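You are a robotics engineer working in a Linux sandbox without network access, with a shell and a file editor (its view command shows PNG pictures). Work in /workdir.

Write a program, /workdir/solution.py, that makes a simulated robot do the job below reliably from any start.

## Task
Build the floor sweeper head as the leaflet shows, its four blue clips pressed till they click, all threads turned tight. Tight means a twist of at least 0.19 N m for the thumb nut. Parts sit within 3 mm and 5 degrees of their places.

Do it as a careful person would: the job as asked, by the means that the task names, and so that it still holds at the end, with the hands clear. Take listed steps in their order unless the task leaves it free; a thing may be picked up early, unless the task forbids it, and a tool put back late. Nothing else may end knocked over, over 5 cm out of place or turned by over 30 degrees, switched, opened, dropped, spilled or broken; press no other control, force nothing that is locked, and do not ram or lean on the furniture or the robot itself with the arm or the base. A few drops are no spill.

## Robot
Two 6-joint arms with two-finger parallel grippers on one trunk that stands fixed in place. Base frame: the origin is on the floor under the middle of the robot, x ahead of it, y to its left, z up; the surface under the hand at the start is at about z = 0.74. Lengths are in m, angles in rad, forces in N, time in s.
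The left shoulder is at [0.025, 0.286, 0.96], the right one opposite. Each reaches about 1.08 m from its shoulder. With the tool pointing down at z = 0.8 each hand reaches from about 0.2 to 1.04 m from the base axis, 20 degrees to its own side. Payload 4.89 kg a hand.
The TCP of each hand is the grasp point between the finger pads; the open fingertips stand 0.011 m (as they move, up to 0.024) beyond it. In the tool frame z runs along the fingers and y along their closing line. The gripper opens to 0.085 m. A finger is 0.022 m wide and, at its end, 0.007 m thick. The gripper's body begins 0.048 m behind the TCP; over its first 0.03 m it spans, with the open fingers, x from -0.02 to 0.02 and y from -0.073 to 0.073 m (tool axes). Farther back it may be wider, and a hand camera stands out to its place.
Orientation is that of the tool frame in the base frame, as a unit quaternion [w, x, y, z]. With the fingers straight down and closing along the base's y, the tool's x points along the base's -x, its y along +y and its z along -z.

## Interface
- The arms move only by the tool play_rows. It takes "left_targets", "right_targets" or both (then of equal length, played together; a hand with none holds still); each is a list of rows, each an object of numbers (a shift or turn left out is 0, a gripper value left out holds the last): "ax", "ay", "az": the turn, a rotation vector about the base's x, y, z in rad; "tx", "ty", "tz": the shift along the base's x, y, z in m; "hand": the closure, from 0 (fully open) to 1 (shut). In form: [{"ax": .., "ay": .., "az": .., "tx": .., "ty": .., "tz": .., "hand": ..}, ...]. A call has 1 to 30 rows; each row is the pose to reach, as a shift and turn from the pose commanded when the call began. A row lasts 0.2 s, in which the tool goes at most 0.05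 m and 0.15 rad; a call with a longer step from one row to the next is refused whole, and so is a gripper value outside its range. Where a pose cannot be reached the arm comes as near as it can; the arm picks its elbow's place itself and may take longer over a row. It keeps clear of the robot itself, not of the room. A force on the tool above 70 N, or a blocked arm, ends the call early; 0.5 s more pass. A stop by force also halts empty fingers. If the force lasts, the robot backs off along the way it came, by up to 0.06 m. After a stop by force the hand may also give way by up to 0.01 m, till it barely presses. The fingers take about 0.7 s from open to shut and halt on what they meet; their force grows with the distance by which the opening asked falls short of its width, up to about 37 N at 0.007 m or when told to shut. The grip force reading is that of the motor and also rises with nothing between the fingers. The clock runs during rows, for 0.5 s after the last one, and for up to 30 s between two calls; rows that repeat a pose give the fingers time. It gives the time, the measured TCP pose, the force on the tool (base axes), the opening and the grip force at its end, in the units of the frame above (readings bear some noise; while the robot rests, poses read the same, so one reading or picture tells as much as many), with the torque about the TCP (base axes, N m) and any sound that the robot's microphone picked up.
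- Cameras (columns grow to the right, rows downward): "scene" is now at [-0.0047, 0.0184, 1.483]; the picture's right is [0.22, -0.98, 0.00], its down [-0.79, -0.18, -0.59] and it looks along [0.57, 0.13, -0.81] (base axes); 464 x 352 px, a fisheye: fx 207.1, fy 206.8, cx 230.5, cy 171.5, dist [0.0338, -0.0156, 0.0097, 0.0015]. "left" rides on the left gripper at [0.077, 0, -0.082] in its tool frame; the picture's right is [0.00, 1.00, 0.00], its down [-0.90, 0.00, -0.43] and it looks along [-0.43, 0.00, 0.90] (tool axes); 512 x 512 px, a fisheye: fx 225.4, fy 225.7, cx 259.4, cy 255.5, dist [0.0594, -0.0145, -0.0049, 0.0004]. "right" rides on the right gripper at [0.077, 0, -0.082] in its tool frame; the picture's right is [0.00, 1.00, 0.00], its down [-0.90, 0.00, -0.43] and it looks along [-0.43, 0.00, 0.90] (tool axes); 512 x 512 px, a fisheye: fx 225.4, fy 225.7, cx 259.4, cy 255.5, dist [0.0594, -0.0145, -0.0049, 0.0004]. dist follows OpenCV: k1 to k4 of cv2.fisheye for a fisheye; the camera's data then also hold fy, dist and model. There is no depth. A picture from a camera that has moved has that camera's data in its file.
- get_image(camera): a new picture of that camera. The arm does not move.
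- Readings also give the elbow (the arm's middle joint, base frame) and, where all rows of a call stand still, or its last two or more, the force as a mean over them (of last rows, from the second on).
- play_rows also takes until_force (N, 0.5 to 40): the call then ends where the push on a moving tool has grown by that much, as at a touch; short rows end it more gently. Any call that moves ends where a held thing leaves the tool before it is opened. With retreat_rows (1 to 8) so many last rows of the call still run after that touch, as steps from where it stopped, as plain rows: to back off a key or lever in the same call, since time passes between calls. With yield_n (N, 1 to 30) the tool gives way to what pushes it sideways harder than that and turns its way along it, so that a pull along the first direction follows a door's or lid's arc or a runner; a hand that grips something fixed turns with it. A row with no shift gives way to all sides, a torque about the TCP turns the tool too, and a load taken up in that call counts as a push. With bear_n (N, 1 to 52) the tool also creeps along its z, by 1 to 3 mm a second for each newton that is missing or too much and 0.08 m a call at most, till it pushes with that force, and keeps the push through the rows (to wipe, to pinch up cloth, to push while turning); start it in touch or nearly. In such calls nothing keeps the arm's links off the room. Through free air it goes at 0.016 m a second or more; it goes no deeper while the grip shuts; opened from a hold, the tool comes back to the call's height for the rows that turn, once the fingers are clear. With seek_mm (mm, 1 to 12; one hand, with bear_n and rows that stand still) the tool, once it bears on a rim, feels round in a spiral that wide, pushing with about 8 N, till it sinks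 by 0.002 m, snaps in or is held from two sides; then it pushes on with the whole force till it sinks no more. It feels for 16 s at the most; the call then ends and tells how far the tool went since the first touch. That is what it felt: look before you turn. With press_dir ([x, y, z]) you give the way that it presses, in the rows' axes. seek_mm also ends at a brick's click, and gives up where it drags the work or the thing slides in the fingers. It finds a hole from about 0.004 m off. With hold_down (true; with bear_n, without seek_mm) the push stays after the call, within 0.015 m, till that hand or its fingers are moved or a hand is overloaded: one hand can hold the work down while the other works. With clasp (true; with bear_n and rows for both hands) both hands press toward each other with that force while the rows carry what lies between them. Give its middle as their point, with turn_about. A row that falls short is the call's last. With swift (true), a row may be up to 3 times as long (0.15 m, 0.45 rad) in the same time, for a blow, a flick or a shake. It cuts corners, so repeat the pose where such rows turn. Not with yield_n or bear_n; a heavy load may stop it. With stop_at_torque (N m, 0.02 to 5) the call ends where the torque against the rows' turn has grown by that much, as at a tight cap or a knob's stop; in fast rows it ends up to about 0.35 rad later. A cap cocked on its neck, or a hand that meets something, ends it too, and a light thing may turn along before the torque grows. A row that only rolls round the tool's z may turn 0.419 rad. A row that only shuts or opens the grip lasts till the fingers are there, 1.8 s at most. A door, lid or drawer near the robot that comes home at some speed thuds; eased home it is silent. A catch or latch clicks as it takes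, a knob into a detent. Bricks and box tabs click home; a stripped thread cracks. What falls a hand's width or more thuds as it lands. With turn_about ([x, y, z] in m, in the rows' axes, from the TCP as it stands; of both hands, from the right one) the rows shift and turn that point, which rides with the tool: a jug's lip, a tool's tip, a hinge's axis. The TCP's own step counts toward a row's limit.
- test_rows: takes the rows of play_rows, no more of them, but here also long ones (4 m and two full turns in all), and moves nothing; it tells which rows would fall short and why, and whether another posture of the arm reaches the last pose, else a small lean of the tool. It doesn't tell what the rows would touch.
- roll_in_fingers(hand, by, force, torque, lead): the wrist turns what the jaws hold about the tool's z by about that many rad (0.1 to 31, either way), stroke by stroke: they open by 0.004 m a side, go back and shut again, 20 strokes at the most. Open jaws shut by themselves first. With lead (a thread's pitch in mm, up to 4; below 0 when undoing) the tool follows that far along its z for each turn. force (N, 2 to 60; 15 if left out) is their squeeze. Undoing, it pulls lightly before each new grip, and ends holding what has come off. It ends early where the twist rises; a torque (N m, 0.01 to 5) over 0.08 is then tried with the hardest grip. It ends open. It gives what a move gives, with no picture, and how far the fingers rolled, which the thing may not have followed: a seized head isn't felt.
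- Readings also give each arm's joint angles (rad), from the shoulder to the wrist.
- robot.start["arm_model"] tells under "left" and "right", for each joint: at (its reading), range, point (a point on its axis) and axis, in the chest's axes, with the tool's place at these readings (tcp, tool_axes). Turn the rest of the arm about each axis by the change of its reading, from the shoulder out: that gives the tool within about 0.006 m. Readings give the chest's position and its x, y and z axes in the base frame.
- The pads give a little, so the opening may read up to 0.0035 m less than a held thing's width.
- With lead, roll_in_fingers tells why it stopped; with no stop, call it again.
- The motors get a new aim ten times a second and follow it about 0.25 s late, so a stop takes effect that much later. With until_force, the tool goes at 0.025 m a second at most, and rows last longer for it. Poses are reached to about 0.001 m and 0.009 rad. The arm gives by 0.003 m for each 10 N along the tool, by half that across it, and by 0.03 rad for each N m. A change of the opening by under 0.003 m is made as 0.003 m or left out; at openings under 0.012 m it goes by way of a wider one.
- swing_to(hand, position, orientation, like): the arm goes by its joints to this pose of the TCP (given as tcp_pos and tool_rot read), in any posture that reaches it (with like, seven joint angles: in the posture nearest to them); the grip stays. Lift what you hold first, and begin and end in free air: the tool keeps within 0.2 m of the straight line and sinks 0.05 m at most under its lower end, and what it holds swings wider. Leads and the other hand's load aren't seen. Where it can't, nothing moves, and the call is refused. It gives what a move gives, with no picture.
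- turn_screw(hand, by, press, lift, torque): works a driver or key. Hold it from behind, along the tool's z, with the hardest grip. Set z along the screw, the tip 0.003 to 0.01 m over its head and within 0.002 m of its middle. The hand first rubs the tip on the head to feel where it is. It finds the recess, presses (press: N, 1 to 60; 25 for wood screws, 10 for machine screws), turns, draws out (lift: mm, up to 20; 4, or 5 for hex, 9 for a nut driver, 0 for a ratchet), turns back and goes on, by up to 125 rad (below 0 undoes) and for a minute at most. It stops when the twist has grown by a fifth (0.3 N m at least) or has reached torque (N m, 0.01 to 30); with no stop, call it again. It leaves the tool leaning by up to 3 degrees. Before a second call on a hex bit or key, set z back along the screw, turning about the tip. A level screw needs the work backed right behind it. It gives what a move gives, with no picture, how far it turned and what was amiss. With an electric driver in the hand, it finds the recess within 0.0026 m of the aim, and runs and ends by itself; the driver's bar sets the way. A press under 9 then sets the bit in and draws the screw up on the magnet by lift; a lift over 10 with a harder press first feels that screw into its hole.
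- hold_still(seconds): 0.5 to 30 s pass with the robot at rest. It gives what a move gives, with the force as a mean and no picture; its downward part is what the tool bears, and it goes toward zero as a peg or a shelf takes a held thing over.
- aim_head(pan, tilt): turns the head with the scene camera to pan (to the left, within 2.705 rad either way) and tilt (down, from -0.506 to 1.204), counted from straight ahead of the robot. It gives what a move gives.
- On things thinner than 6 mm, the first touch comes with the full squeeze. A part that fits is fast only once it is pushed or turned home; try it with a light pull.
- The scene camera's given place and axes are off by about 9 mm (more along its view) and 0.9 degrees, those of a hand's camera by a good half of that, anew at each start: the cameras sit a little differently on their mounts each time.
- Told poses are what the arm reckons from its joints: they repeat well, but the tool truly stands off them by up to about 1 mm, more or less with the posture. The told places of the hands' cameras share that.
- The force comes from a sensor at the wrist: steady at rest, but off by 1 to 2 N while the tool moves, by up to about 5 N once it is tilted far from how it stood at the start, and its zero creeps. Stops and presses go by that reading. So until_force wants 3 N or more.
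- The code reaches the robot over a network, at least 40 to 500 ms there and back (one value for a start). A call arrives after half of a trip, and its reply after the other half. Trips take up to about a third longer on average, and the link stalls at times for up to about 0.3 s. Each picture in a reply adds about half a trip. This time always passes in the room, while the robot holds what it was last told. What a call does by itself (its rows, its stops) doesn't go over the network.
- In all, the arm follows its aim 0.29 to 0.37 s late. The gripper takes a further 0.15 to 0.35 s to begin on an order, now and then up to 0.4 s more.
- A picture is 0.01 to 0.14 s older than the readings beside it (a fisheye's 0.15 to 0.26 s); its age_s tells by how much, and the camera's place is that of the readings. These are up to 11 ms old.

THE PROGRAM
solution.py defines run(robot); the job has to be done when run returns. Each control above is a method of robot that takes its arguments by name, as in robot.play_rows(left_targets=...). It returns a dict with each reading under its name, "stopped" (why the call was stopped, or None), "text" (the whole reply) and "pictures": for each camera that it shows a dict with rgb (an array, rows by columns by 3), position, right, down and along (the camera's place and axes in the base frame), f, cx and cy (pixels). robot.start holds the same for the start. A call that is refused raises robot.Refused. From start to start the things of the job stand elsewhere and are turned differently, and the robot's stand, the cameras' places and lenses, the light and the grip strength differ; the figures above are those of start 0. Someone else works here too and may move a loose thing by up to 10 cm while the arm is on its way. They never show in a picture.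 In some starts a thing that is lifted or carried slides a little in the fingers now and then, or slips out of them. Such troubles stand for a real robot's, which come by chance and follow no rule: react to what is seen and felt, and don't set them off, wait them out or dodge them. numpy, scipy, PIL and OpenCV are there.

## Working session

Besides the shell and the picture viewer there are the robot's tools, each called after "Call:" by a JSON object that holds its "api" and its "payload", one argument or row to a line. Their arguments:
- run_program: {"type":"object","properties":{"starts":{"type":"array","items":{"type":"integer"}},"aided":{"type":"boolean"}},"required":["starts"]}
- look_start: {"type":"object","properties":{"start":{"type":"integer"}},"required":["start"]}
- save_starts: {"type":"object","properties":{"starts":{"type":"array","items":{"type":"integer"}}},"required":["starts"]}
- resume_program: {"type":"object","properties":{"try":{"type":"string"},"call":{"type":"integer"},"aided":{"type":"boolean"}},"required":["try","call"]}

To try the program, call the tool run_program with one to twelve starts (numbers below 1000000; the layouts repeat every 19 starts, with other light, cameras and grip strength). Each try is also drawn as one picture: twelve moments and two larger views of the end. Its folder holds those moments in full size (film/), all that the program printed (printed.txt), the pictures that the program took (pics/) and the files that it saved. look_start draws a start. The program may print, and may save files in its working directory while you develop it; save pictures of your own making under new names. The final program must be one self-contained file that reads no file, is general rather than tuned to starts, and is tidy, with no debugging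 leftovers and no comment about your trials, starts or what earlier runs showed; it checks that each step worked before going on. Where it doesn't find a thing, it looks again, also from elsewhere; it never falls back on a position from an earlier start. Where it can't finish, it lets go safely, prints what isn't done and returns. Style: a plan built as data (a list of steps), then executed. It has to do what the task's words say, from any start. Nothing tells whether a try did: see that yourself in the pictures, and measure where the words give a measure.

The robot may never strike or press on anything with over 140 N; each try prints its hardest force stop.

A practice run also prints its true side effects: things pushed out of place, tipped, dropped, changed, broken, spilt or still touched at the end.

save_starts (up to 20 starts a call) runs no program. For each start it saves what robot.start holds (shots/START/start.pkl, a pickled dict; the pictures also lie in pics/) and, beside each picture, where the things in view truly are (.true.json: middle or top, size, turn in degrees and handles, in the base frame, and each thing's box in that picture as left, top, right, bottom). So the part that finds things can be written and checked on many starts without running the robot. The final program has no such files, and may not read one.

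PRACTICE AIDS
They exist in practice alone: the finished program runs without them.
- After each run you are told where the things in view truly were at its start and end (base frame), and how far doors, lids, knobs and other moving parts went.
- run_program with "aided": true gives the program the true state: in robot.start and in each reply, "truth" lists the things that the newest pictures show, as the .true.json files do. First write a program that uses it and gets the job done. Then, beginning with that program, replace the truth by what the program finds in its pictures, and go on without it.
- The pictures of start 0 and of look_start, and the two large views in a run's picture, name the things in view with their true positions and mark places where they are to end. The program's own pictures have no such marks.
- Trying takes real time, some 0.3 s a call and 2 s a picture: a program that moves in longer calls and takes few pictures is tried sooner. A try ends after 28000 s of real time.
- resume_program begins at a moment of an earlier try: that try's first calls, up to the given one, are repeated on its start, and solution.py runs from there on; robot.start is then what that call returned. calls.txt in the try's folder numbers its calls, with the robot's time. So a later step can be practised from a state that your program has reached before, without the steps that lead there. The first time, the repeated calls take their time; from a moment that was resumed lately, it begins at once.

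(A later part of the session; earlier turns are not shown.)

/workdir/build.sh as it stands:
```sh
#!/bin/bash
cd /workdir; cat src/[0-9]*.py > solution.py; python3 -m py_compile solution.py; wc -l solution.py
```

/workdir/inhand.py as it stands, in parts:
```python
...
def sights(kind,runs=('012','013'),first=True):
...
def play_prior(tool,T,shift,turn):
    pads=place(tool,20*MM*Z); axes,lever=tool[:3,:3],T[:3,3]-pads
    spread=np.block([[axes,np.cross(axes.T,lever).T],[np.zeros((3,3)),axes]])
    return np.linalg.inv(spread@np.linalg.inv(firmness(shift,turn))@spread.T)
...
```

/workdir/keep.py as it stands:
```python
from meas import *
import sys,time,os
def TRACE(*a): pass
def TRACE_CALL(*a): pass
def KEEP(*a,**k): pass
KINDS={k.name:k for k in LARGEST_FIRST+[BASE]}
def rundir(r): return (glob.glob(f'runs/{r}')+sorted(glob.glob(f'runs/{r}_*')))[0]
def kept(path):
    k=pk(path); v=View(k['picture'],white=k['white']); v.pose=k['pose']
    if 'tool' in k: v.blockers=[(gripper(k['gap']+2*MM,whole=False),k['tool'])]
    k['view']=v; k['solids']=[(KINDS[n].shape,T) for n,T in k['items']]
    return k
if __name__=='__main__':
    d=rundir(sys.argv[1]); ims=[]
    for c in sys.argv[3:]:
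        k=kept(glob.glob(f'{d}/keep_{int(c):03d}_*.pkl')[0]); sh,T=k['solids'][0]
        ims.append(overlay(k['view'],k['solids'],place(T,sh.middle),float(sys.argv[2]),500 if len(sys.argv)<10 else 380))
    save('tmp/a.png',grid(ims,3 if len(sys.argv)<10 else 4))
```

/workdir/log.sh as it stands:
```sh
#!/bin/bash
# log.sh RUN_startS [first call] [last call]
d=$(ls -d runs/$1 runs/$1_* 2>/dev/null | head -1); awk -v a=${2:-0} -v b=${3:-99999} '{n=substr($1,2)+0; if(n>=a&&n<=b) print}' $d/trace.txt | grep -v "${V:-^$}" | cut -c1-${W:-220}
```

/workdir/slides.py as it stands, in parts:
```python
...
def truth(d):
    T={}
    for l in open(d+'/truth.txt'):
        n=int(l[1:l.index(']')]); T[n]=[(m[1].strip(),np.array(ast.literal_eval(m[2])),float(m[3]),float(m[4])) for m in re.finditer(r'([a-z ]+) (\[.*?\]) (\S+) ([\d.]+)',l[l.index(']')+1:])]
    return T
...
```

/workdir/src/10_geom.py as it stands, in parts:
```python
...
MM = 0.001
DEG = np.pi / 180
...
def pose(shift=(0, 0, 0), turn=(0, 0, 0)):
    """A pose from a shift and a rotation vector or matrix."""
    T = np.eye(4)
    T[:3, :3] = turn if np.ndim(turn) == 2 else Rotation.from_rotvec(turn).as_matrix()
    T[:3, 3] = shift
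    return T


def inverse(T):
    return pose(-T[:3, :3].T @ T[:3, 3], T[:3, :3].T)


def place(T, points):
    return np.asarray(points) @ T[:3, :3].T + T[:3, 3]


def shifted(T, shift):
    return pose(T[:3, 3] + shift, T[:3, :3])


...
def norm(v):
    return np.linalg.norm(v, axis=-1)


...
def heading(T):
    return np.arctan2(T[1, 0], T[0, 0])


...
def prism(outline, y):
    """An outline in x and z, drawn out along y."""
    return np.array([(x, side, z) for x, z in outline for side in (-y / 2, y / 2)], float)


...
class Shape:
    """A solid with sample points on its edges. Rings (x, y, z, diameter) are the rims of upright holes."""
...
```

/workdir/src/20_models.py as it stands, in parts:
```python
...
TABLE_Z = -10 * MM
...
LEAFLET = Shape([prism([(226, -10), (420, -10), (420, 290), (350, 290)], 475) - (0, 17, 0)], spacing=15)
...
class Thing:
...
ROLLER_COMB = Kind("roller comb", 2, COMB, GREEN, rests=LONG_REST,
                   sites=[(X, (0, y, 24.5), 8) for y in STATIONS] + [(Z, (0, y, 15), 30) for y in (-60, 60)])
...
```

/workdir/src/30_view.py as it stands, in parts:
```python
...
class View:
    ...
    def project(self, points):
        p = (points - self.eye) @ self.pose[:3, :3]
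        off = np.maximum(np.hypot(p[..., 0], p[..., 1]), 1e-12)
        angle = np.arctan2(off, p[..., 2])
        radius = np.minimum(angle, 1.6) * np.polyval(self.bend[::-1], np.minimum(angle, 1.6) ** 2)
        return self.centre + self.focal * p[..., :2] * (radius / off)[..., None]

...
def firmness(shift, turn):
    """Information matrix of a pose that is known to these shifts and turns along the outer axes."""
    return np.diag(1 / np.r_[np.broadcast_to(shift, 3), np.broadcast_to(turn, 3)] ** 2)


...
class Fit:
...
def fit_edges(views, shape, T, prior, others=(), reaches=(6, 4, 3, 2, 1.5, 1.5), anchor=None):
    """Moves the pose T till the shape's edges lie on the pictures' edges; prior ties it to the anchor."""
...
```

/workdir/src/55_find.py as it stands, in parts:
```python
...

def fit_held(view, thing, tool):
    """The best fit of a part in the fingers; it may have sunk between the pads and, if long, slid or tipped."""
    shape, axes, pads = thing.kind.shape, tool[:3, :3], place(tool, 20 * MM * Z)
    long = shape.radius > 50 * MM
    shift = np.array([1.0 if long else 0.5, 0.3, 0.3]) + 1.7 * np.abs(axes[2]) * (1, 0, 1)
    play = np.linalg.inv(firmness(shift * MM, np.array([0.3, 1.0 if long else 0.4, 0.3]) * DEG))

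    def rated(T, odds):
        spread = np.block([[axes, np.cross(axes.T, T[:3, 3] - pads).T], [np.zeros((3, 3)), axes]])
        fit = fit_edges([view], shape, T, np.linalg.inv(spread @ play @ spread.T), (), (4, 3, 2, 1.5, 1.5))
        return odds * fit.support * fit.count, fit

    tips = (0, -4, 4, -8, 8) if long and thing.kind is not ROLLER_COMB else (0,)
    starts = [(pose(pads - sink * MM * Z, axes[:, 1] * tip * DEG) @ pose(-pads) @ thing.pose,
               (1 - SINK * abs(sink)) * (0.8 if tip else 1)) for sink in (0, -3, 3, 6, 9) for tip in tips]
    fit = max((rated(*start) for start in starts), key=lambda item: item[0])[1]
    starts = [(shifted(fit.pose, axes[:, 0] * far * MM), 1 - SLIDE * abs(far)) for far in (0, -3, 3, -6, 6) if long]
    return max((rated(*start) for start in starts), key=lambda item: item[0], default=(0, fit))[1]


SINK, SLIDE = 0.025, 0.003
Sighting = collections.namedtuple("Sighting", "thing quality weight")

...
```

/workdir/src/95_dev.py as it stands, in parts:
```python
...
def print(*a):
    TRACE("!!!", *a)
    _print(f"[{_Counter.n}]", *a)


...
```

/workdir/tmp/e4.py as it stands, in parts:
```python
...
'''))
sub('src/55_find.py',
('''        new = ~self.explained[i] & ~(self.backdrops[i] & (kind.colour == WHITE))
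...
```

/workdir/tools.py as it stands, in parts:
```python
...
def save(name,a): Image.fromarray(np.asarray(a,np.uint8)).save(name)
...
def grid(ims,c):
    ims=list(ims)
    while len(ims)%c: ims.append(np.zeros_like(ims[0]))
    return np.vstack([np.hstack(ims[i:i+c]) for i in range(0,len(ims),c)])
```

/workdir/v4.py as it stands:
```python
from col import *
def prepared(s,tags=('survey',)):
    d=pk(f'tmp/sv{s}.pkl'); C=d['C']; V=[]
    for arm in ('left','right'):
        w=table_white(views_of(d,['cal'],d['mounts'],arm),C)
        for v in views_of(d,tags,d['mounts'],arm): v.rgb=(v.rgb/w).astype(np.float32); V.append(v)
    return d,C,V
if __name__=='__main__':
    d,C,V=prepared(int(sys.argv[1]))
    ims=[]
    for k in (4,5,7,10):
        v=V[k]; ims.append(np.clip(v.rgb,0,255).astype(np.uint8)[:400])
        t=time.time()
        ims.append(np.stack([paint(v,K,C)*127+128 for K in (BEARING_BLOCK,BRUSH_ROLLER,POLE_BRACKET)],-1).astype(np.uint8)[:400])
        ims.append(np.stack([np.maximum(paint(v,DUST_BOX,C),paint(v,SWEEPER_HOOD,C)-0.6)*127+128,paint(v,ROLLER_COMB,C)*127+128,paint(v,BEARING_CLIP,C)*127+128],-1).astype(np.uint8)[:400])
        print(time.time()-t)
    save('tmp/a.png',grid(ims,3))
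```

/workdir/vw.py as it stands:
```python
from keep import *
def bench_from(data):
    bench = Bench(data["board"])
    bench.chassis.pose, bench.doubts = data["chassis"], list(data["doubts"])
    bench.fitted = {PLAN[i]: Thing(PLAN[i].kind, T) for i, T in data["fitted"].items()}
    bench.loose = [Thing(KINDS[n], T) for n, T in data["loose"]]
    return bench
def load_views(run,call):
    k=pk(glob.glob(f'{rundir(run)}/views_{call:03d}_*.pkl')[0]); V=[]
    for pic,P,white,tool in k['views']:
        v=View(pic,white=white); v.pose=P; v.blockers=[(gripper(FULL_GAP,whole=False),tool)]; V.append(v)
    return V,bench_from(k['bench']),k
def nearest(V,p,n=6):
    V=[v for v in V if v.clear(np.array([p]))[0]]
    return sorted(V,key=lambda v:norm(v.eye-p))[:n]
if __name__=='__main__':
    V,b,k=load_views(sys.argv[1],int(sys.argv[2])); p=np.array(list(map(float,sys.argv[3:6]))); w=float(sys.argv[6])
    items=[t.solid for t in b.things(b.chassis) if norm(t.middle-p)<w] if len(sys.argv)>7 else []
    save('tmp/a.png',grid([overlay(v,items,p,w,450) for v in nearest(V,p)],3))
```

View /workdir/tmp/a.png

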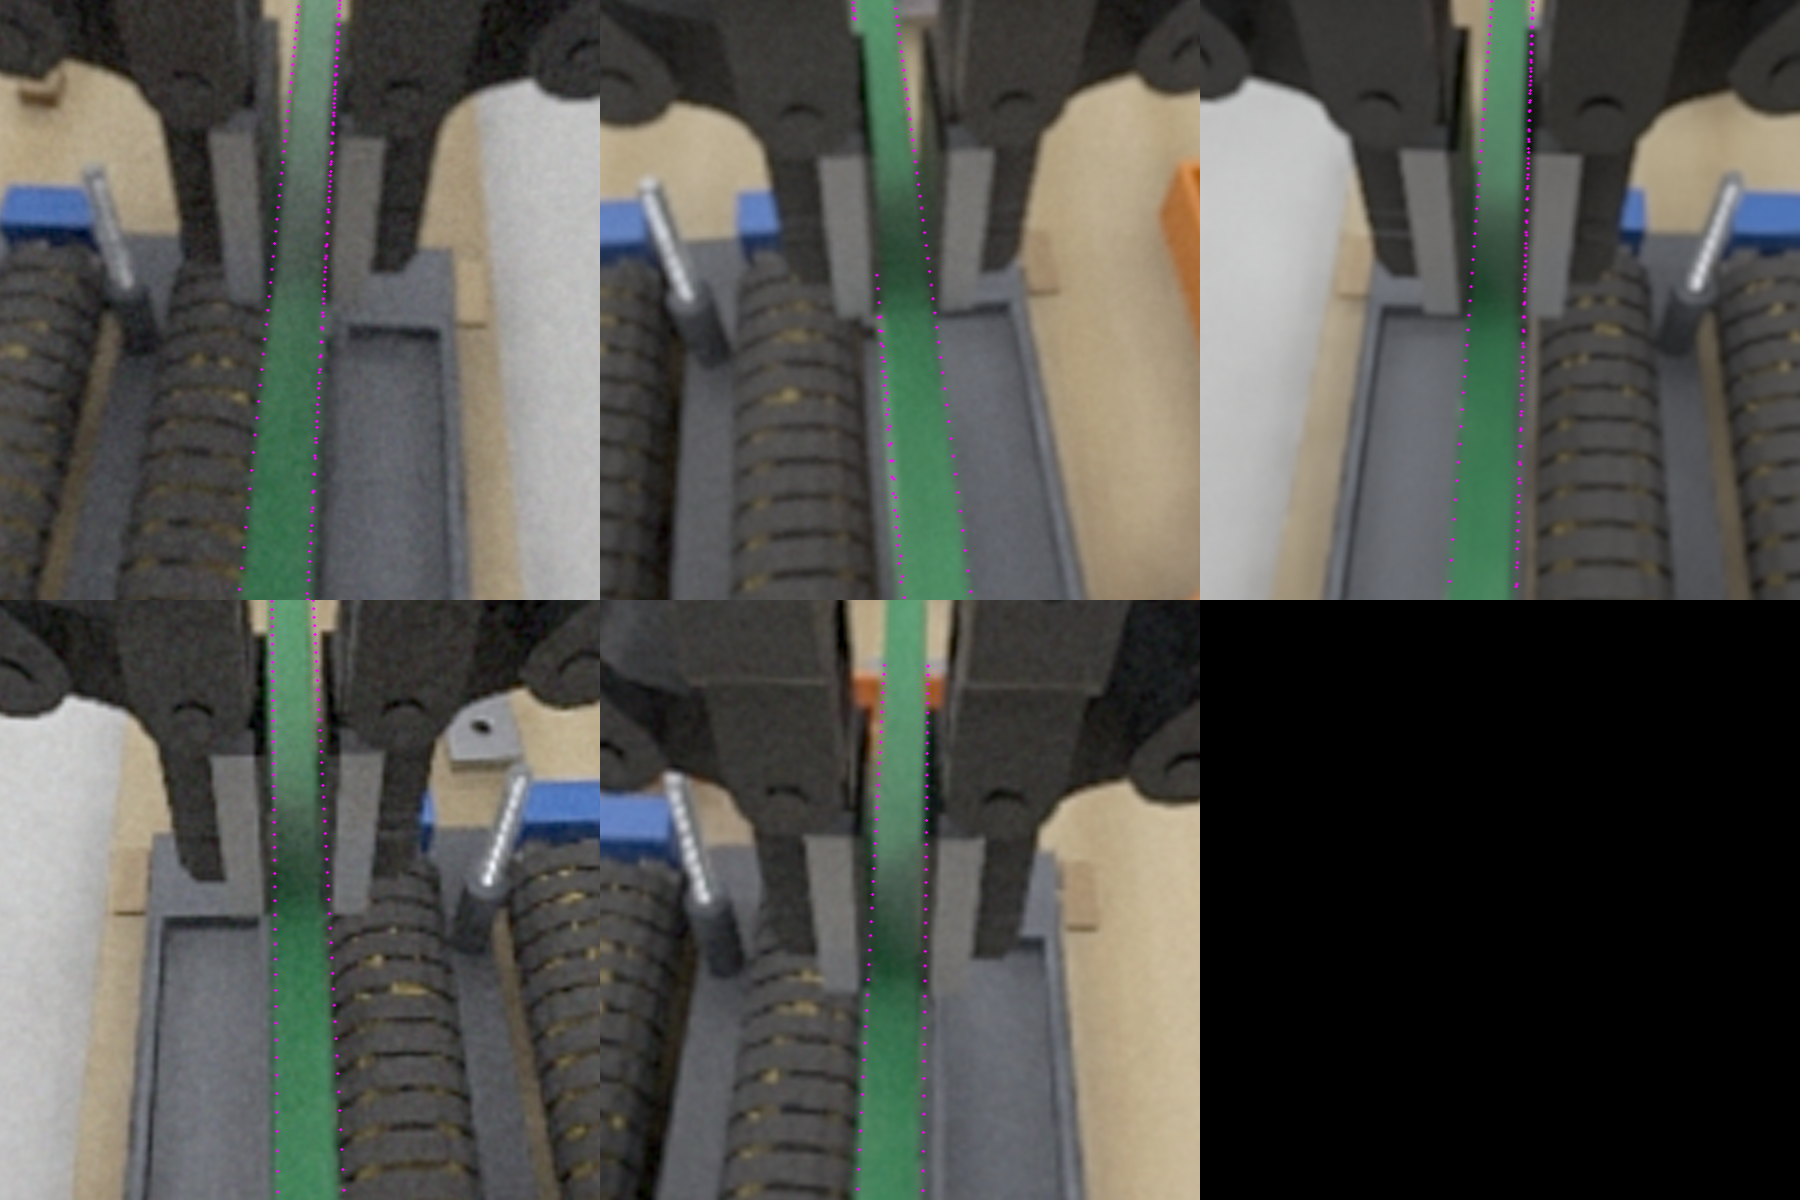

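```bash
cd /workdir && cat > tmp/t6.py <<'EOF'
from inhand import *
def A(view,thing,tool,reaches=(10,6,4,3,2,1.5),x=2.0,z=0.3,p=0.3):
    return fit_edges([view],thing.kind.shape,thing.pose,play_prior(tool,thing.pose,np.array([x,0.3,z])*MM,np.array([0.3,p,0.3])*DEG),(),reaches)
F={'r10':A,'r14':lambda *a:A(*a,reaches=(14,10,6,4,3,2,1.5)),'z0.1':lambda *a:A(*a,z=0.1,p=0.1),'r14z0.1':lambda *a:A(*a,reaches=(14,10,6,4,3,2,1.5),z=0.1,p=0.1)}
for kind in sys.argv[1:]:
    K=[k for k in sights(kind) if k['true']]
    sh=K[0]['kind'].shape; print(kind,len(K)); K=K[:48 if sh.radius<0.05 else 30]
    for fn,fit in F.items():
      print(fn)
      for name,step in (('none',(0,0,0,0)),('z3',(0,3,0,0)),('x3',(3,0,0,0)),('x-4',(-4,0,0,0))):
        E=[]
        for k in K:
            tool=k['tool']; P=tool@pose(20*MM*Z)
            T=P@pose((-step[0]*MM,0,-step[1]*MM),Y*step[2]*DEG)@inverse(P)@k['start']
            f=fit(k['view'],Thing(k['kind'],T),tool)
            e=(place(f.pose,sh.middle)-k['true']['centre'])@tool[:3,:3]*1000
            E.append(np.abs(e))
        print(f'  {name:5s} x',np.percentile(np.array(E)[:,0],[50,90,100]).round(1),'z',np.percentile(np.array(E)[:,2],[50,90,100]).round(1))
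EOF
time ./py tmp/t6.py comb
```

```text
comb 26
r10
  none  x [0.5 1.4 2.3] z [0.7 1.7 2.4]
  z3    x [0.7 1.3 1.7] z [3.6 4.6 5.4]
  x3    x [0.7 1.9 3.6] z [0.7 1.7 2.4]
  x-4   x [2.3 4.4 6.4] z [0.7 1.8 2.4]
r14
  none  x [0.5 1.4 2.3] z [0.7 1.7 2.4]
  z3    x [0.8 1.6 3.3] z [3.6 4.6 5.4]
  x3    x [0.7 1.7 3.6] z [0.7 1.7 2.4]
  x-4   x [1.2 4.4 6.4] z [0.7 1.8 2.4]
z0.1
  none  x [0.5 1.4 2.3] z [0.7 1.7 2.4]
  z3    x [0.7 1.4 1.6] z [3.6 4.6 5.4]
  x3    x [0.7 1.9 3.6] z [0.7 1.7 2.4]
  x-4   x [2.3 4.4 6.4] z [0.7 1.7 2.4]
r14z0.1
  none  x [0.5 1.3 2.3] z [0.7 1.7 2.4]
  z3    x [0.8 1.6 3.2] z [3.6 4.6 5.4]
  x3    x [0.7 1.8 3.6] z [0.7 1.7 2.4]
  x-4   x [1.  4.4 6.4] z [0.7 1.7 2.4]
real	0m5.684s
user	0m5.873s
sys	0m0.139s
```

```bash
cd /workdir && python3 - <<'EOF'
s=open('tmp/t6.py').read()
s=s.replace("for kind in sys.argv","""def B(view,thing,tool,x=1.0,z=0.3,p=0.3,pen=0.03,reaches=(4,3,2,1.5,1.5)):
    a=tool[:3,0]; out=[]
    for far in (0,-2.5,2.5,-5,5):
        T=shifted(thing.pose,a*far*MM)
        f=fit_edges([view],thing.kind.shape,T,play_prior(tool,T,np.array([x,0.3,z])*MM,np.array([0.3,p,0.3])*DEG),(),reaches)
        out.append((a@f.information[:3,:3]@a*(1-pen*abs(far)),f))
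    return max(out,key=lambda o:o[0])[1]
F={'B':B,'B.06':lambda *a:B(*a,pen=0.06),'none':lambda v,t,tool:Fit(t.pose,0,0,0)}
for kind in sys.argv""",1)
open('tmp/t6.py','w').write(s)
EOF
time ./py tmp/t6.py comb
```

```text
comb 26
B
  none  x [0.4 1.7 5. ] z [0.7 1.8 2.4]
  z3    x [0.7 4.7 5.6] z [3.6 4.5 5.4]
  x3    x [0.5 1.3 2.3] z [0.7 1.7 2.4]
  x-4   x [1.3 7.5 9.4] z [0.8 1.8 2.4]
B.06
  none  x [0.4 0.9 4.7] z [0.7 1.8 2.4]
  z3    x [0.7 4.7 5.6] z [3.6 4.5 5.4]
  x3    x [0.5 1.3 2.3] z [0.7 1.7 2.4]
  x-4   x [1.5 7.5 9.4] z [0.8 1.8 2.4]
none
  none  x [0.4 0.8 2.1] z [0.7 1.7 2.4]
  z3    x [0.4 0.8 2.1] z [3.6 4.6 5.4]
  x3    x [3.1 3.8 5.1] z [0.7 1.7 2.4]
  x-4   x [3.9 4.4 4.6] z [0.7 1.7 2.4]
real	0m9.342s
user	0m9.558s
sys	0m0.112s
```

```bash
cd /workdir && python3 - <<'EOF'
s=open('src/55_find.py').read()
a=s.index('def fit_held'); b=s.index('Sighting = collections')
s=s[:a]+'''def fit_held(view, thing, tool):
    """The best fit of a part in the fingers. It may have sunk between the pads and, if long, have tipped; but the
    camera sees a comb edge-on, which tells neither."""
    shape, axes, pads = thing.kind.shape, tool[:3, :3], place(tool, 20 * MM * Z)
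    deep = thing.kind is not ROLLER_COMB
    long = deep and shape.radius > 50 * MM
    shift = np.array([0.5 + 0.5 * long, 0.3, 0.3]) + 1.7 * deep * np.abs(axes[2]) * (1, 0, 1)
    play = np.linalg.inv(firmness(shift * MM, np.array([0.3, 0.4 + 0.6 * long, 0.3]) * DEG))
    fits = []
    for sink, tip in itertools.product((0, -3, 3, 6, 9) if deep else (0,), (0, -4, 4, -8, 8) if long else (0,)):
        T = pose(pads - sink * MM * Z, axes[:, 1] * tip * DEG) @ pose(-pads) @ thing.pose
        spread = np.block([[axes, np.cross(axes.T, T[:3, 3] - pads).T], [np.zeros((3, 3)), axes]])
        fit = fit_edges([view], shape, T, np.linalg.inv(spread @ play @ spread.T), (), (4, 3, 2, 1.5, 1.5))
        fits.append((fit.support * fit.count * (1 - abs(sink) / 40) * (0.8 if tip else 1), fit))
    return max(fits, key=lambda item: item[0])[1]


'''+s[b:]
open('src/55_find.py','w').write(s)
s=open('tmp/t6.py').read()
s=s.replace("F={'B'","F={'fit':fit_held,'none':lambda v,t,tool:Fit(t.pose,0,0,0)}\nG={'B'").replace("(('none',(0,0,0,0)),('z3',(0,3,0,0)),('x3',(3,0,0,0)),('x-4',(-4,0,0,0)))","(('none',(0,0,0,0)),('z3',(0,3,0,0)))[:2 if fn=='fit' else 1]")
open('tmp/t6.py','w').write(s)
EOF
./build.sh; time ./py tmp/t6.py comb nut clip block roller box hood bracket
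```

```text
1966 solution.py
comb 26
fit
  none  x [0.3 0.8 2.1] z [0.7 1.7 2.4]
  z3    x [0.4 0.8 2. ] z [3.6 4.6 5.4]
none
  none  x [0.4 0.8 2.1] z [0.7 1.7 2.4]
nut 31
fit
  none  x [0.4 0.8 1.6] z [1.  1.7 2.7]
  z3    x [0.3 1.  1.4] z [1.4 2.  2.7]
none
  none  x [0.4 1.  1.4] z [0.6 1.5 2.9]
clip 55
fit
  none  x [0.4 1.  1.5] z [0.5 1.5 1.9]
  z3    x [0.4 1.2 3.8] z [0.9 2.  6.1]
none
  none  x [0.4 1.  1.3] z [0.5 1.2 2.5]
block 48
fit
  none  x [0.5 1.1 1.6] z [0.6 1.4 2.8]
  z3    x [0.4 1.1 1.4] z [0.9 1.8 2.4]
none
  none  x [0.4 1.1 1.7] z [0.5 0.9 1.9]
roller 24
fit
  none  x [0.7 1.3 1.7] z [0.4 1.  1.6]
  z3    x [0.7 1.3 1.7] z [0.7 1.3 1.8]
none
  none  x [0.8 1.5 1.9] z [0.6 1.2 1.4]
box 22
fit
  none  x [0.5 1.  1.4] z [0.6 1.2 1.6]
  z3    x [0.6 1.  1.3] z [1.1 1.8 2.1]
none
  none  x [0.4 0.9 1.1] z [0.6 1.1 1.4]
hood 11
fit
  none  x [0.4 1.1 1.2] z [0.2 0.4 0.7]
  z3    x [0.4 1.1 1.2] z [0.2 0.4 0.7]
none
  none  x [0.6 0.8 0.9] z [0.1 0.3 0.9]
bracket 11
fit
  none  x [0.4 1.5 1.7] z [1.  1.8 2. ]
  z3    x [0.4 1.6 1.6] z [1.1 1.8 2. ]
none
  none  x [0.5 1.3 1.9] z [0.4 1.  1.1]
real	0m42.193s
user	0m42.054s
sys	0m0.388s
```

```bash
cd /workdir && ls runs/013_start44 | grep views; grep -h -o "leaflet[^;]*" runs/013_start44/truth.txt | sort | uniq -c; cat > tmp/t7.py <<'EOF'
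from vw import *
import glob
f=sorted(glob.glob('runs/013_start44/views_*survey*'))[0]; call=int(f.split('_')[-2])
V,b,k=load_views('013_start44',call)
ims=[]
for v in [V[i] for i in (0,1,3,6,7,8)]:
    im=np.clip(v.rgb,0,255).astype(np.uint8).copy()
    for p in v.project(place(b.board,LEAFLET.points)): cv2.circle(im,(int(p[0]),int(p[1])),1,(255,0,255),-1)
    ims.append(im)
save('tmp/a.png',grid(ims,3))
print([t for t in k['truth'] if 'leaf' in t['name']][:1], b.board[:3,3], heading(b.board)/DEG)
EOF
./py tmp/t7.py
```

```text
views_048_survey.pkl
views_053_inspect.pkl
views_072_inspect.pkl
views_089_inspect.pkl
views_108_inspect.pkl
views_126_inspect.pkl
views_143_inspect.pkl
views_154_lost.pkl
views_158_inspect.pkl
views_177_inspect.pkl
views_199_inspect.pkl
views_221_inspect.pkl
views_244_inspect.pkl
views_256_inspect.pkl
views_260_inspect.pkl
views_294_survey.pkl
views_298_inspect.pkl
views_302_inspect.pkl
views_336_survey.pkl
views_340_inspect.pkl
views_344_inspect.pkl
views_378_survey.pkl
views_382_inspect.pkl
views_386_inspect.pkl
      5 leaflet [0.971, 0.007, 0.873] -88.0 0
[] [ 0.63076575 -0.00681494  0.74978028] -0.14587859569234388
```

View /workdir/tmp/a.png

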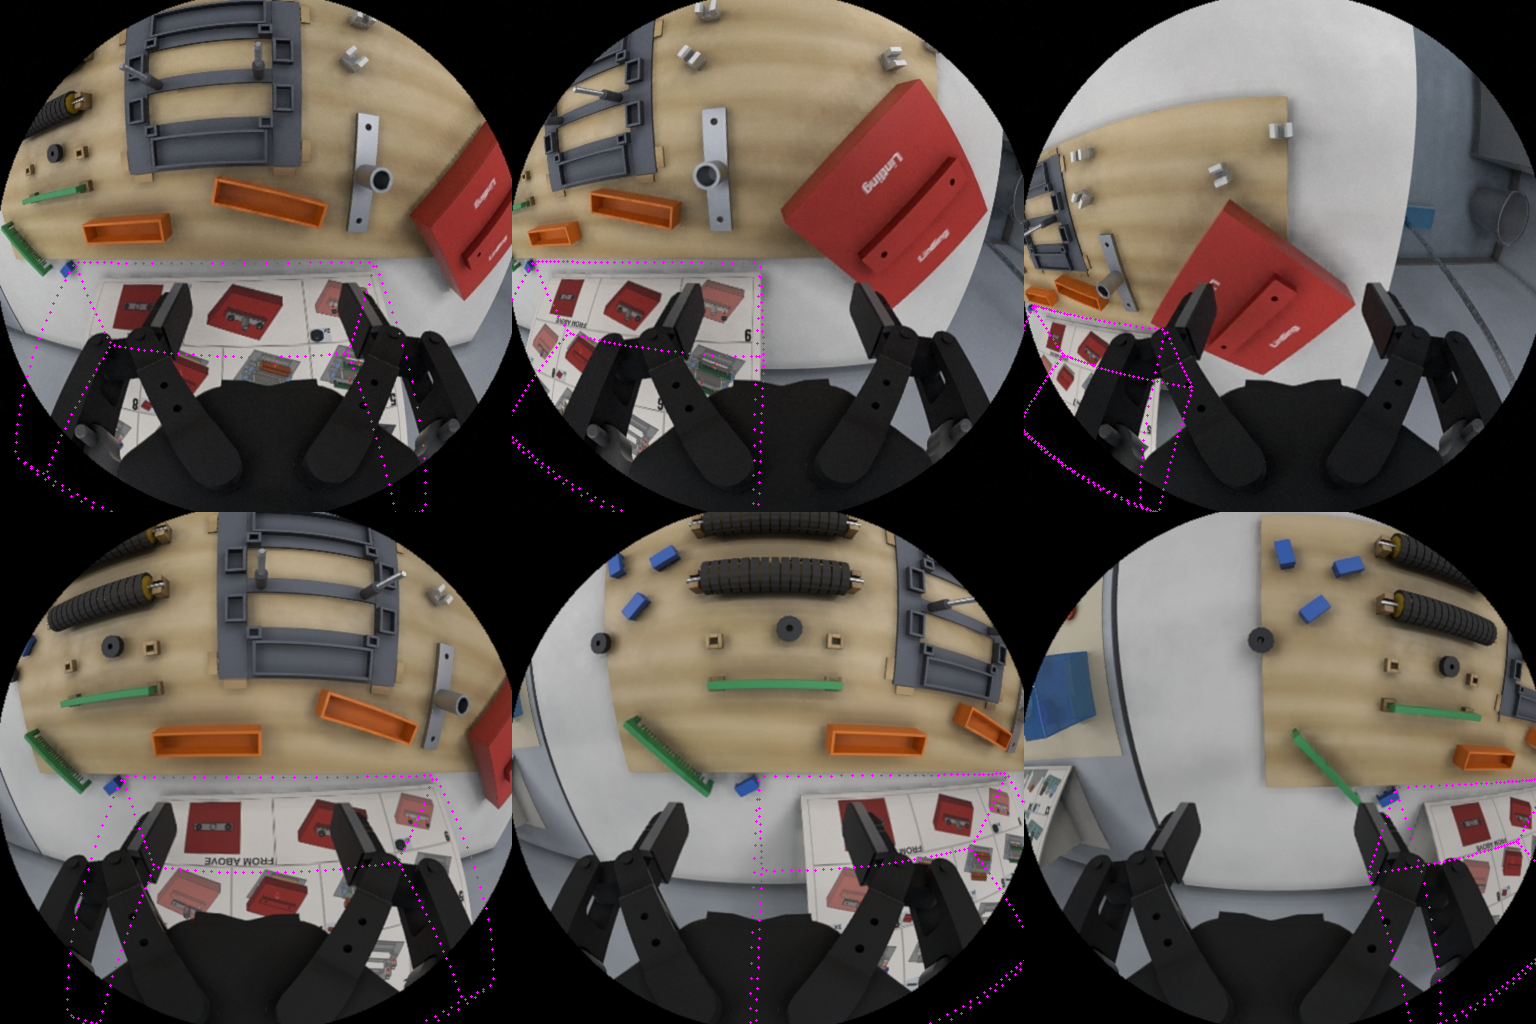

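```bash
cd /workdir && cat > tmp/t8.py <<'EOF'
from slides import *
import time
def sheet(slope,h=265,w=420): 
    d=h/np.tan(slope*DEG); return Shape([prism([(0,0),(3,0),(d+3,h),(d,h)],w)],spacing=6)
ims=[]
for d in sorted(glob.glob('runs/01[23]*')):
    f=sorted(glob.glob(d+'/views_*survey*'))[0]; call=int(f.split('_')[-2])
    V,b,k=load_views(d[5:],call)
    tr=next((t for ts in truth(d).values() for t in ts if t[0]=='leaflet'),None)
    out=[]
    for slope in map(float,sys.argv[1:]):
        S=sheet(slope); t0=time.time()
        W=[v for v in V if norm(v.eye-place(b.board,(0.24,0,0)))<0.45]
        starts=[b.board@pose((0.24,y*MM,TABLE_Z),Z*yaw*DEG) for y in range(-90,61,15) for yaw in (-3,0,3)]
        pr=firmness((8*MM,10*MM,0.3*MM),(0.05*DEG,0.05*DEG,2*DEG))
        fits=sorted((fit_edges(W,S,T,pr,(),(8,5,3)) for T in starts),key=lambda f:-f.evidence)
        fit=fit_edges(W,S,fits[0].pose,pr,(),(3,2,1.5))
        rel=inverse(b.board)@fit.pose
        c=place(fit.pose,(0.0965,0,0))
        other=next((f for f in fits if norm(f.pose[:3,3]-fit.pose[:3,3])>0.012),None)
        out.append(f"{slope:.0f}: sup {fit.support:.2f} ({fits[0].support:.2f} vs {other.support:.2f}) err {((c-tr[1])[:2]*1000).round(0) if tr else None} yaw {heading(fit.pose)/DEG-(tr[2]+90 if tr else 0):.1f}")
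    print(d[5:],len(W),fit.count,f'{time.time()-t0:.1f}s',' | '.join(out))
EOF
./py tmp/t8.py 60 63 66 2>&1 | cut -c1-250
```

```text
012_start23 6 583 0.7s 60: sup 0.61 (0.57 vs 0.41) err None yaw 1.7 | 63: sup 0.60 (0.57 vs 0.41) err None yaw 1.8 | 66: sup 0.60 (0.56 vs 0.43) err None yaw 1.7
012_start27 6 612 0.7s 60: sup 0.53 (0.52 vs 0.40) err None yaw -0.4 | 63: sup 0.54 (0.53 vs 0.40) err None yaw -0.3 | 66: sup 0.53 (0.52 vs 0.41) err None yaw -0.4
012_start28 6 534 0.8s 60: sup 0.62 (0.60 vs 0.45) err None yaw -0.3 | 63: sup 0.62 (0.61 vs 0.47) err None yaw -0.3 | 66: sup 0.60 (0.59 vs 0.46) err None yaw -0.4
012_start32 6 596 0.7s 60: sup 0.46 (0.46 vs 0.32) err None yaw 1.8 | 63: sup 0.49 (0.48 vs 0.32) err None yaw 1.8 | 66: sup 0.47 (0.46 vs 0.34) err None yaw 1.8
013_start38 6 517 0.7s 60: sup 0.60 (0.58 vs 0.50) err None yaw 0.5 | 63: sup 0.61 (0.60 vs 0.44) err None yaw 0.5 | 66: sup 0.60 (0.59 vs 0.46) err None yaw 0.5
013_start40 6 567 0.7s 60: sup 0.54 (0.53 vs 0.37) err None yaw 1.4 | 63: sup 0.51 (0.49 vs 0.39) err None yaw 1.4 | 66: sup 0.47 (0.45 vs 0.40) err None yaw 1.4
013_start41 6 573 0.7s 60: sup 0.53 (0.51 vs 0.34) err None yaw 0.5 | 63: sup 0.52 (0.50 vs 0.35) err None yaw 0.4 | 66: sup 0.48 (0.47 vs 0.35) err None yaw 0.2
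013_start42 6 513 0.7s 60: sup 0.61 (0.57 vs 0.44) err None yaw 1.6 | 63: sup 0.59 (0.57 vs 0.43) err None yaw 1.6 | 66: sup 0.57 (0.55 vs 0.45) err None yaw 1.6
013_start43 6 514 0.7s 60: sup 0.54 (0.52 vs 0.44) err None yaw 3.8 | 63: sup 0.53 (0.52 vs 0.41) err None yaw 3.7 | 66: sup 0.51 (0.50 vs 0.43) err None yaw 3.6
013_start44 6 525 0.7s 60: sup 0.48 (0.46 vs 0.32) err None yaw 1.8 | 63: sup 0.48 (0.47 vs 0.33) err None yaw 1.9 | 66: sup 0.47 (0.46 vs 0.34) err None yaw 1.9
013_start45 6 586 0.7s 60: sup 0.44 (0.42 vs 0.28) err None yaw 1.2 | 63: sup 0.47 (0.45 vs 0.29) err None yaw 1.3 | 66: sup 0.44 (0.43 vs 0.30) err None yaw 1.0
013_start48 6 563 0.7s 60: sup 0.52 (0.50 vs 0.41) err None yaw -0.1 | 63: sup 0.54 (0.52 vs 0.42) err None yaw -0.1 | 66: sup 0.51 (0.50 vs 0.43) err None yaw -0.1
```

```bash
cd /workdir && sed -i "s/if t\[0\]=='leaflet'/if 'leaflet' in t[0]/" tmp/t8.py && cat >> tmp/t8.py <<'EOF'
    if len(ims)<6:
        v=W[len(ims)%len(W)]; im=np.clip(v.rgb,0,255).astype(np.uint8).copy()
        for p in v.project(place(fit.pose,S.points)): cv2.circle(im,(int(p[0]),int(p[1])),1,(255,0,255),-1)
        ims.append(im)
save('tmp/a.png',grid(ims,3))
EOF
./py tmp/t8.py 62 2>&1 | cut -c1-250
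```

```text
012_start23 6 579 0.8s 62: sup 0.59 (0.56 vs 0.41) err [3. 0.] yaw -0.2
012_start27 6 612 0.8s 62: sup 0.53 (0.52 vs 0.40) err [4. 0.] yaw 0.6
012_start28 6 533 0.7s 62: sup 0.62 (0.61 vs 0.46) err [3. 0.] yaw -0.3
012_start32 6 593 0.7s 62: sup 0.48 (0.46 vs 0.32) err [ 4. -1.] yaw -0.1
013_start38 6 513 0.7s 62: sup 0.62 (0.61 vs 0.47) err [ 4. -0.] yaw 0.5
013_start40 6 565 0.7s 62: sup 0.52 (0.51 vs 0.39) err [4. 0.] yaw 0.4
013_start41 6 567 0.7s 62: sup 0.51 (0.50 vs 0.34) err [3. 1.] yaw 0.3
013_start42 6 514 0.7s 62: sup 0.60 (0.58 vs 0.44) err [ 3. -1.] yaw -0.4
013_start43 6 507 0.8s 62: sup 0.54 (0.53 vs 0.41) err [ 4. -0.] yaw -0.4
013_start44 6 524 0.7s 62: sup 0.48 (0.46 vs 0.32) err [ 4. -0.] yaw -0.0
013_start45 6 582 0.7s 62: sup 0.44 (0.43 vs 0.28) err [4. 1.] yaw -0.5
013_start48 6 565 0.7s 62: sup 0.54 (0.52 vs 0.41) err [ 3. -0.] yaw -0.1
```

View /workdir/tmp/a.png

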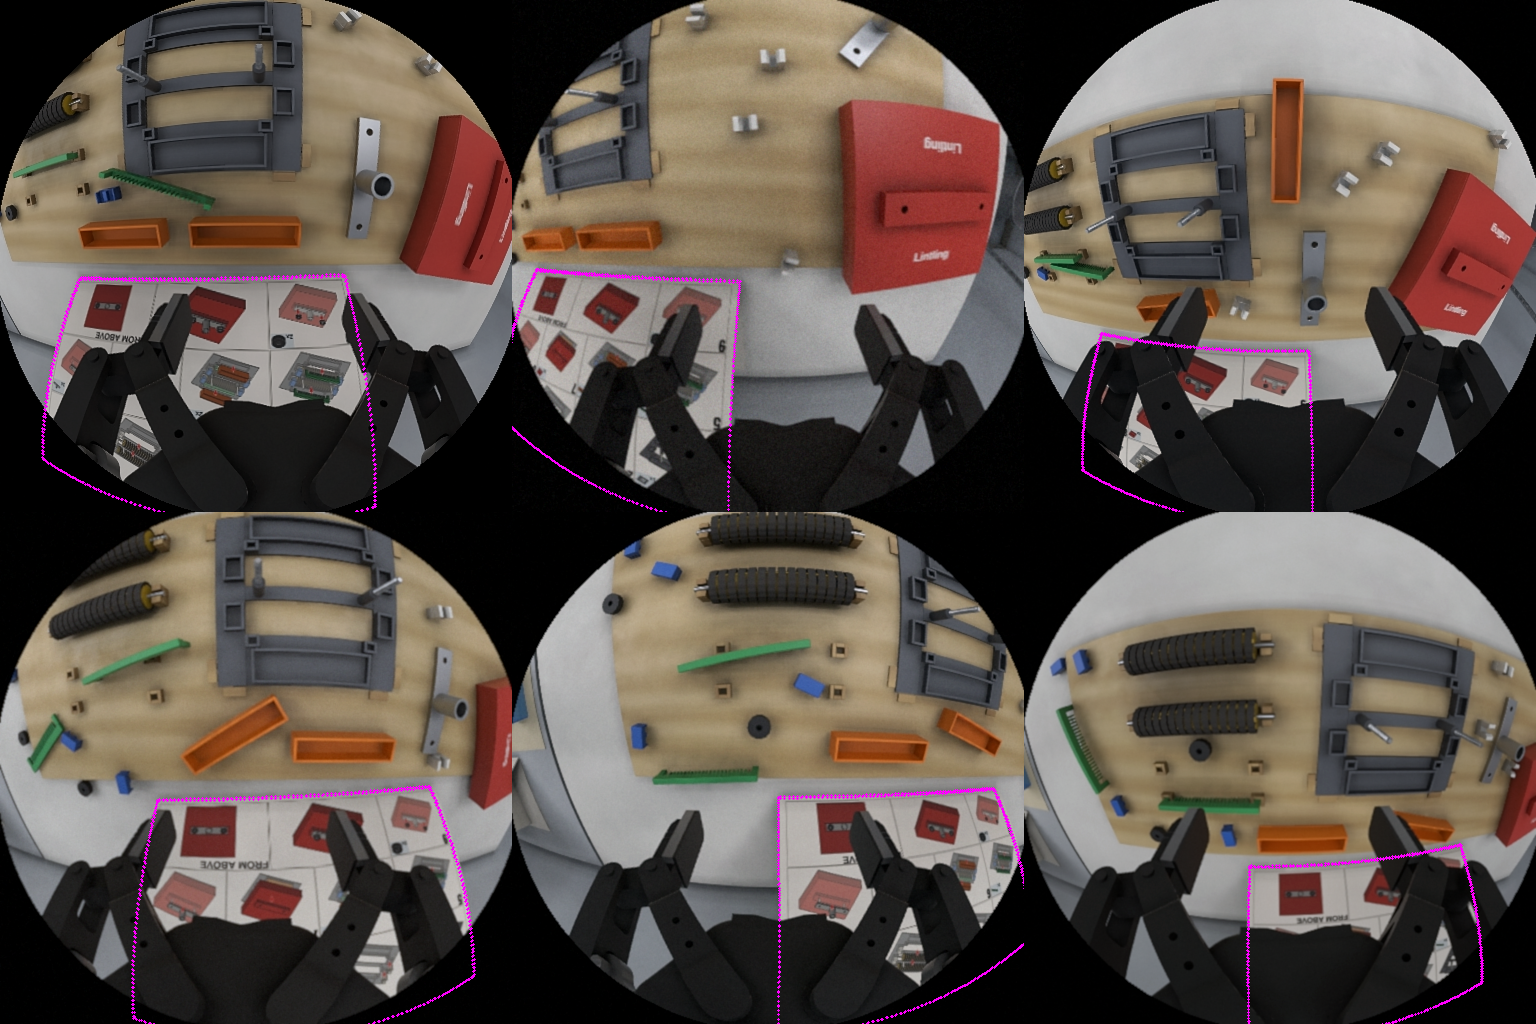

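```bash
cd /workdir && cat t_plan.py t_find.py; grep -n "Search(" *.py tmp/*.py | grep -v "^solution" | cut -c1-140; W=200 ./log.sh 013_start44 256 262
```

```text
from t_find import *
class FakeRobot: pass
def fake_arms(s):
    r=FakeRobot(); r.start=tools.load(s); rd=dict(r.start)
    l,rr=arms=[Arm(r,rd,n) for n in ('left','right')]; l.partner,rr.partner=rr,l
    return arms
kinds={k.name:k for k in LARGEST_FIRST}
def bench_of(s):
    d=pk(f'tmp/sv{s}.pkl'); b=Bench(d['C']); b.loose=[Thing(kinds[n],T) for n,T in pk(f'tmp/things{s}.pkl')]; return b
def simulate(b,arms,first=0):
    out=[]
    for step in PLAN[first:]:
        for k in range(8):
            t=time.time(); m=next_move(b,arms,step); t=time.time()-t
            if not m: out.append(f"{step.kind.name} NONE {t:.0f}s"); break
            th=m.thing
            s=f"{th.kind.name.split()[-1]} {m.arm.name[0]} {m.cost:.1f} w{m.grasp.width*1000:.0f} g{m.grasp.cost:.1f} r{m.grasp.room(th.pose,b.solids(th))*1000:.1f}"
            if slant(th.pose@m.grasp.tool)>0.1: s+=f" sl{slant(th.pose@m.grasp.tool)/DEG:.0f}"
            if t>1.5: s+=f" {t:.0f}s"
            if m.place is not None:
                out.append(s+f" ASIDE tilt {tilt(th.pose)/DEG:.0f}->{tilt(m.place)/DEG:.0f} sl{slant(m.place@m.grasp.tool)/DEG:.0f} {(m.place[:2,3]-b.board[:2,3]).round(2)}"); th.pose=m.place; continue
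            if m.second: s+=f" HANDOVER tilt {tilt(th.pose)/DEG:.0f} w{m.second.width*1000:.0f} g{m.second.cost:.1f} slants {slant(m.meeting@m.grasp.tool)/DEG:.0f} {slant(m.meeting@m.second.tool)/DEG:.0f}"
            out.append(s); b.loose.remove(th); b.fitted[step]=Thing(step.kind,b.seat(step,m.yaw)); break
    return out
if __name__=='__main__':
  for s in map(int,sys.argv[1:]):
    b=bench_of(s); arms=fake_arms(s); t0=time.time()
    out=simulate(b,arms)
    print(s,round(time.time()-t0,1),' | '.join(out),flush=True)
from v4 import *
import tools
NAME={'hood':'sweeper hood'}
def compare(things,T):
    for th in things:
        c=[t for t in T if t['name']==NAME.get(th.kind.name,th.kind.name)]
        cs=place(th.pose,th.kind.shape.corners); mid=th.middle
        t=min(c,key=lambda t:norm(mid-t['centre'])) if c else None
        tilt=np.degrees(np.arccos(th.pose[2,2])); log=[l for l in LOG if l[3] is th.pose][0]
        if t is None: print('  ??',th.kind.name,mid.round(3),round(tilt),log[1:3]); continue
        dy=(np.degrees(heading(th.pose))-t['yaw']-90+90)%180-90
        e=(mid-t['centre'])*1000
        bad=norm(e)>2.5 or (abs(tilt-t['tilt'])>4 and th.kind is not BRUSH_ROLLER) or (abs(dy)>3 and th.kind is not THUMB_NUT and t['tilt']<20)
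        margin=[l for l in log[2] if l[2]!=log[2][0][2]]
        if th.kind is THUMB_NUT and norm(e)>20: print('    nut not in truth',log[1],log[4]); continue
        if bad or VERB or log[1]*log[4]<0.3 or (margin and margin[0][0]>0.8*log[2][0][0]): print('  !!' if bad else '    ',th.kind.name,e.round(1),'yaw',round(dy,1),'tilt',round(tilt),t['tilt'],log[1],log[4],log[2][:3])
VERB=len(sys.argv)==2
if __name__=='__main__':
  for s in map(int,sys.argv[1:]):
    d,C,V=prepared(s); t0=time.time(); LOG.clear()
    S=Search(V,C,[Thing(BASE,C)]); things=[]; ts=[]
    for K in LARGEST_FIRST:
        t=time.time(); f=S.find(K,K.number,C[0,3]+np.array([-0.26,0.33]),C[1,3]+np.array([-0.58,0.6])); things+=f; ts.append(round(time.time()-t,1))
        if len(f)<K.number: print('  MISSING',K.name,[l[1:3] for l in LOG if l[0]==K.name])
    print(s,round(time.time()-t0,1),ts,'rejected',[(l[0][-5:],l[1],l[4]) for l in LOG if not any(l[3] is th.pose for th in things)])
    compare(things,truths(d))
    pickle.dump([(t.kind.name,t.pose) for t in things],open(f'tmp/things{s}.pkl','wb'))
synth.py:54:            S=Search(views,b.board,b.things()); span=np.array([-1,1])*(0.06+t.kind.shape.radius); c=b.board[:2,3]
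t_find.py:21:    S=Search(V,C,[Thing(BASE,C)]); things=[]; ts=[]
v6.py:7:    S=Search(V,C,[Thing(BASE,C)]+known); K=[k for k in LARGEST_FIRST if name in k.name][0]
v7.py:5:S=Search(V,C,[Thing(BASE,C)]+known)
tmp/e3.py:34:        search = Search(views, bench.board, bench.things(thing))
tmp/e3.py:49:        found = Search(views, bench.board, bench.things()).around(kind, spot, 0.12)
tmp/t.py:3:S=Search(V,b.board,b.things())
tmp/t1.py:8:S=Search(V,C,[Thing(BASE,C)]+[t for t in things if LARGEST_FIRST.index(t.kind)<LARGEST_FIRST.index(K)])
tmp/t3.py:5:    S=Search(views,b.board,b.things()); f=S.around(t.kind,b.board[:2,3],0.06)
[256] inspect bearing clip moved 1.0 0.5 -1.1 tilt 0 (1.08, 0.72, [(124, 0.72, 2), (68, 0.41, 1), (50, 0.32, -2)])
[256] == step 9 bearing clip move 4, t 531.1, cpu 131
[256] move right bearing clip cost 14.1 grasp 0.016 6.1 40 at 865.7 -276.5 739.0 -0.0 -0.0 119.9 aside 
[256] !!! bearing clip at x -27.25, y -80 mm on the chassis: there is no free way for the right hand.
[256] == step 9 bearing clip move 6, t 531.1, cpu 132
[260] inspect bearing clip moved -0.1 -0.1 0.2 tilt 0 (1.09, 0.72, [(120, 0.72, 2), (51, 0.37, 1), (47, 0.31, 1)])
[260] == step 9 bearing clip move 7, t 538.4, cpu 134
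[260] move right bearing clip cost 14.6 grasp 0.016 6.1 40 at 865.6 -276.6 739.2 -0.0 -0.0 120.0 aside 
[260] !!! bearing clip at x -27.25, y -80 mm on the chassis: there is no free way for the right hand.
```

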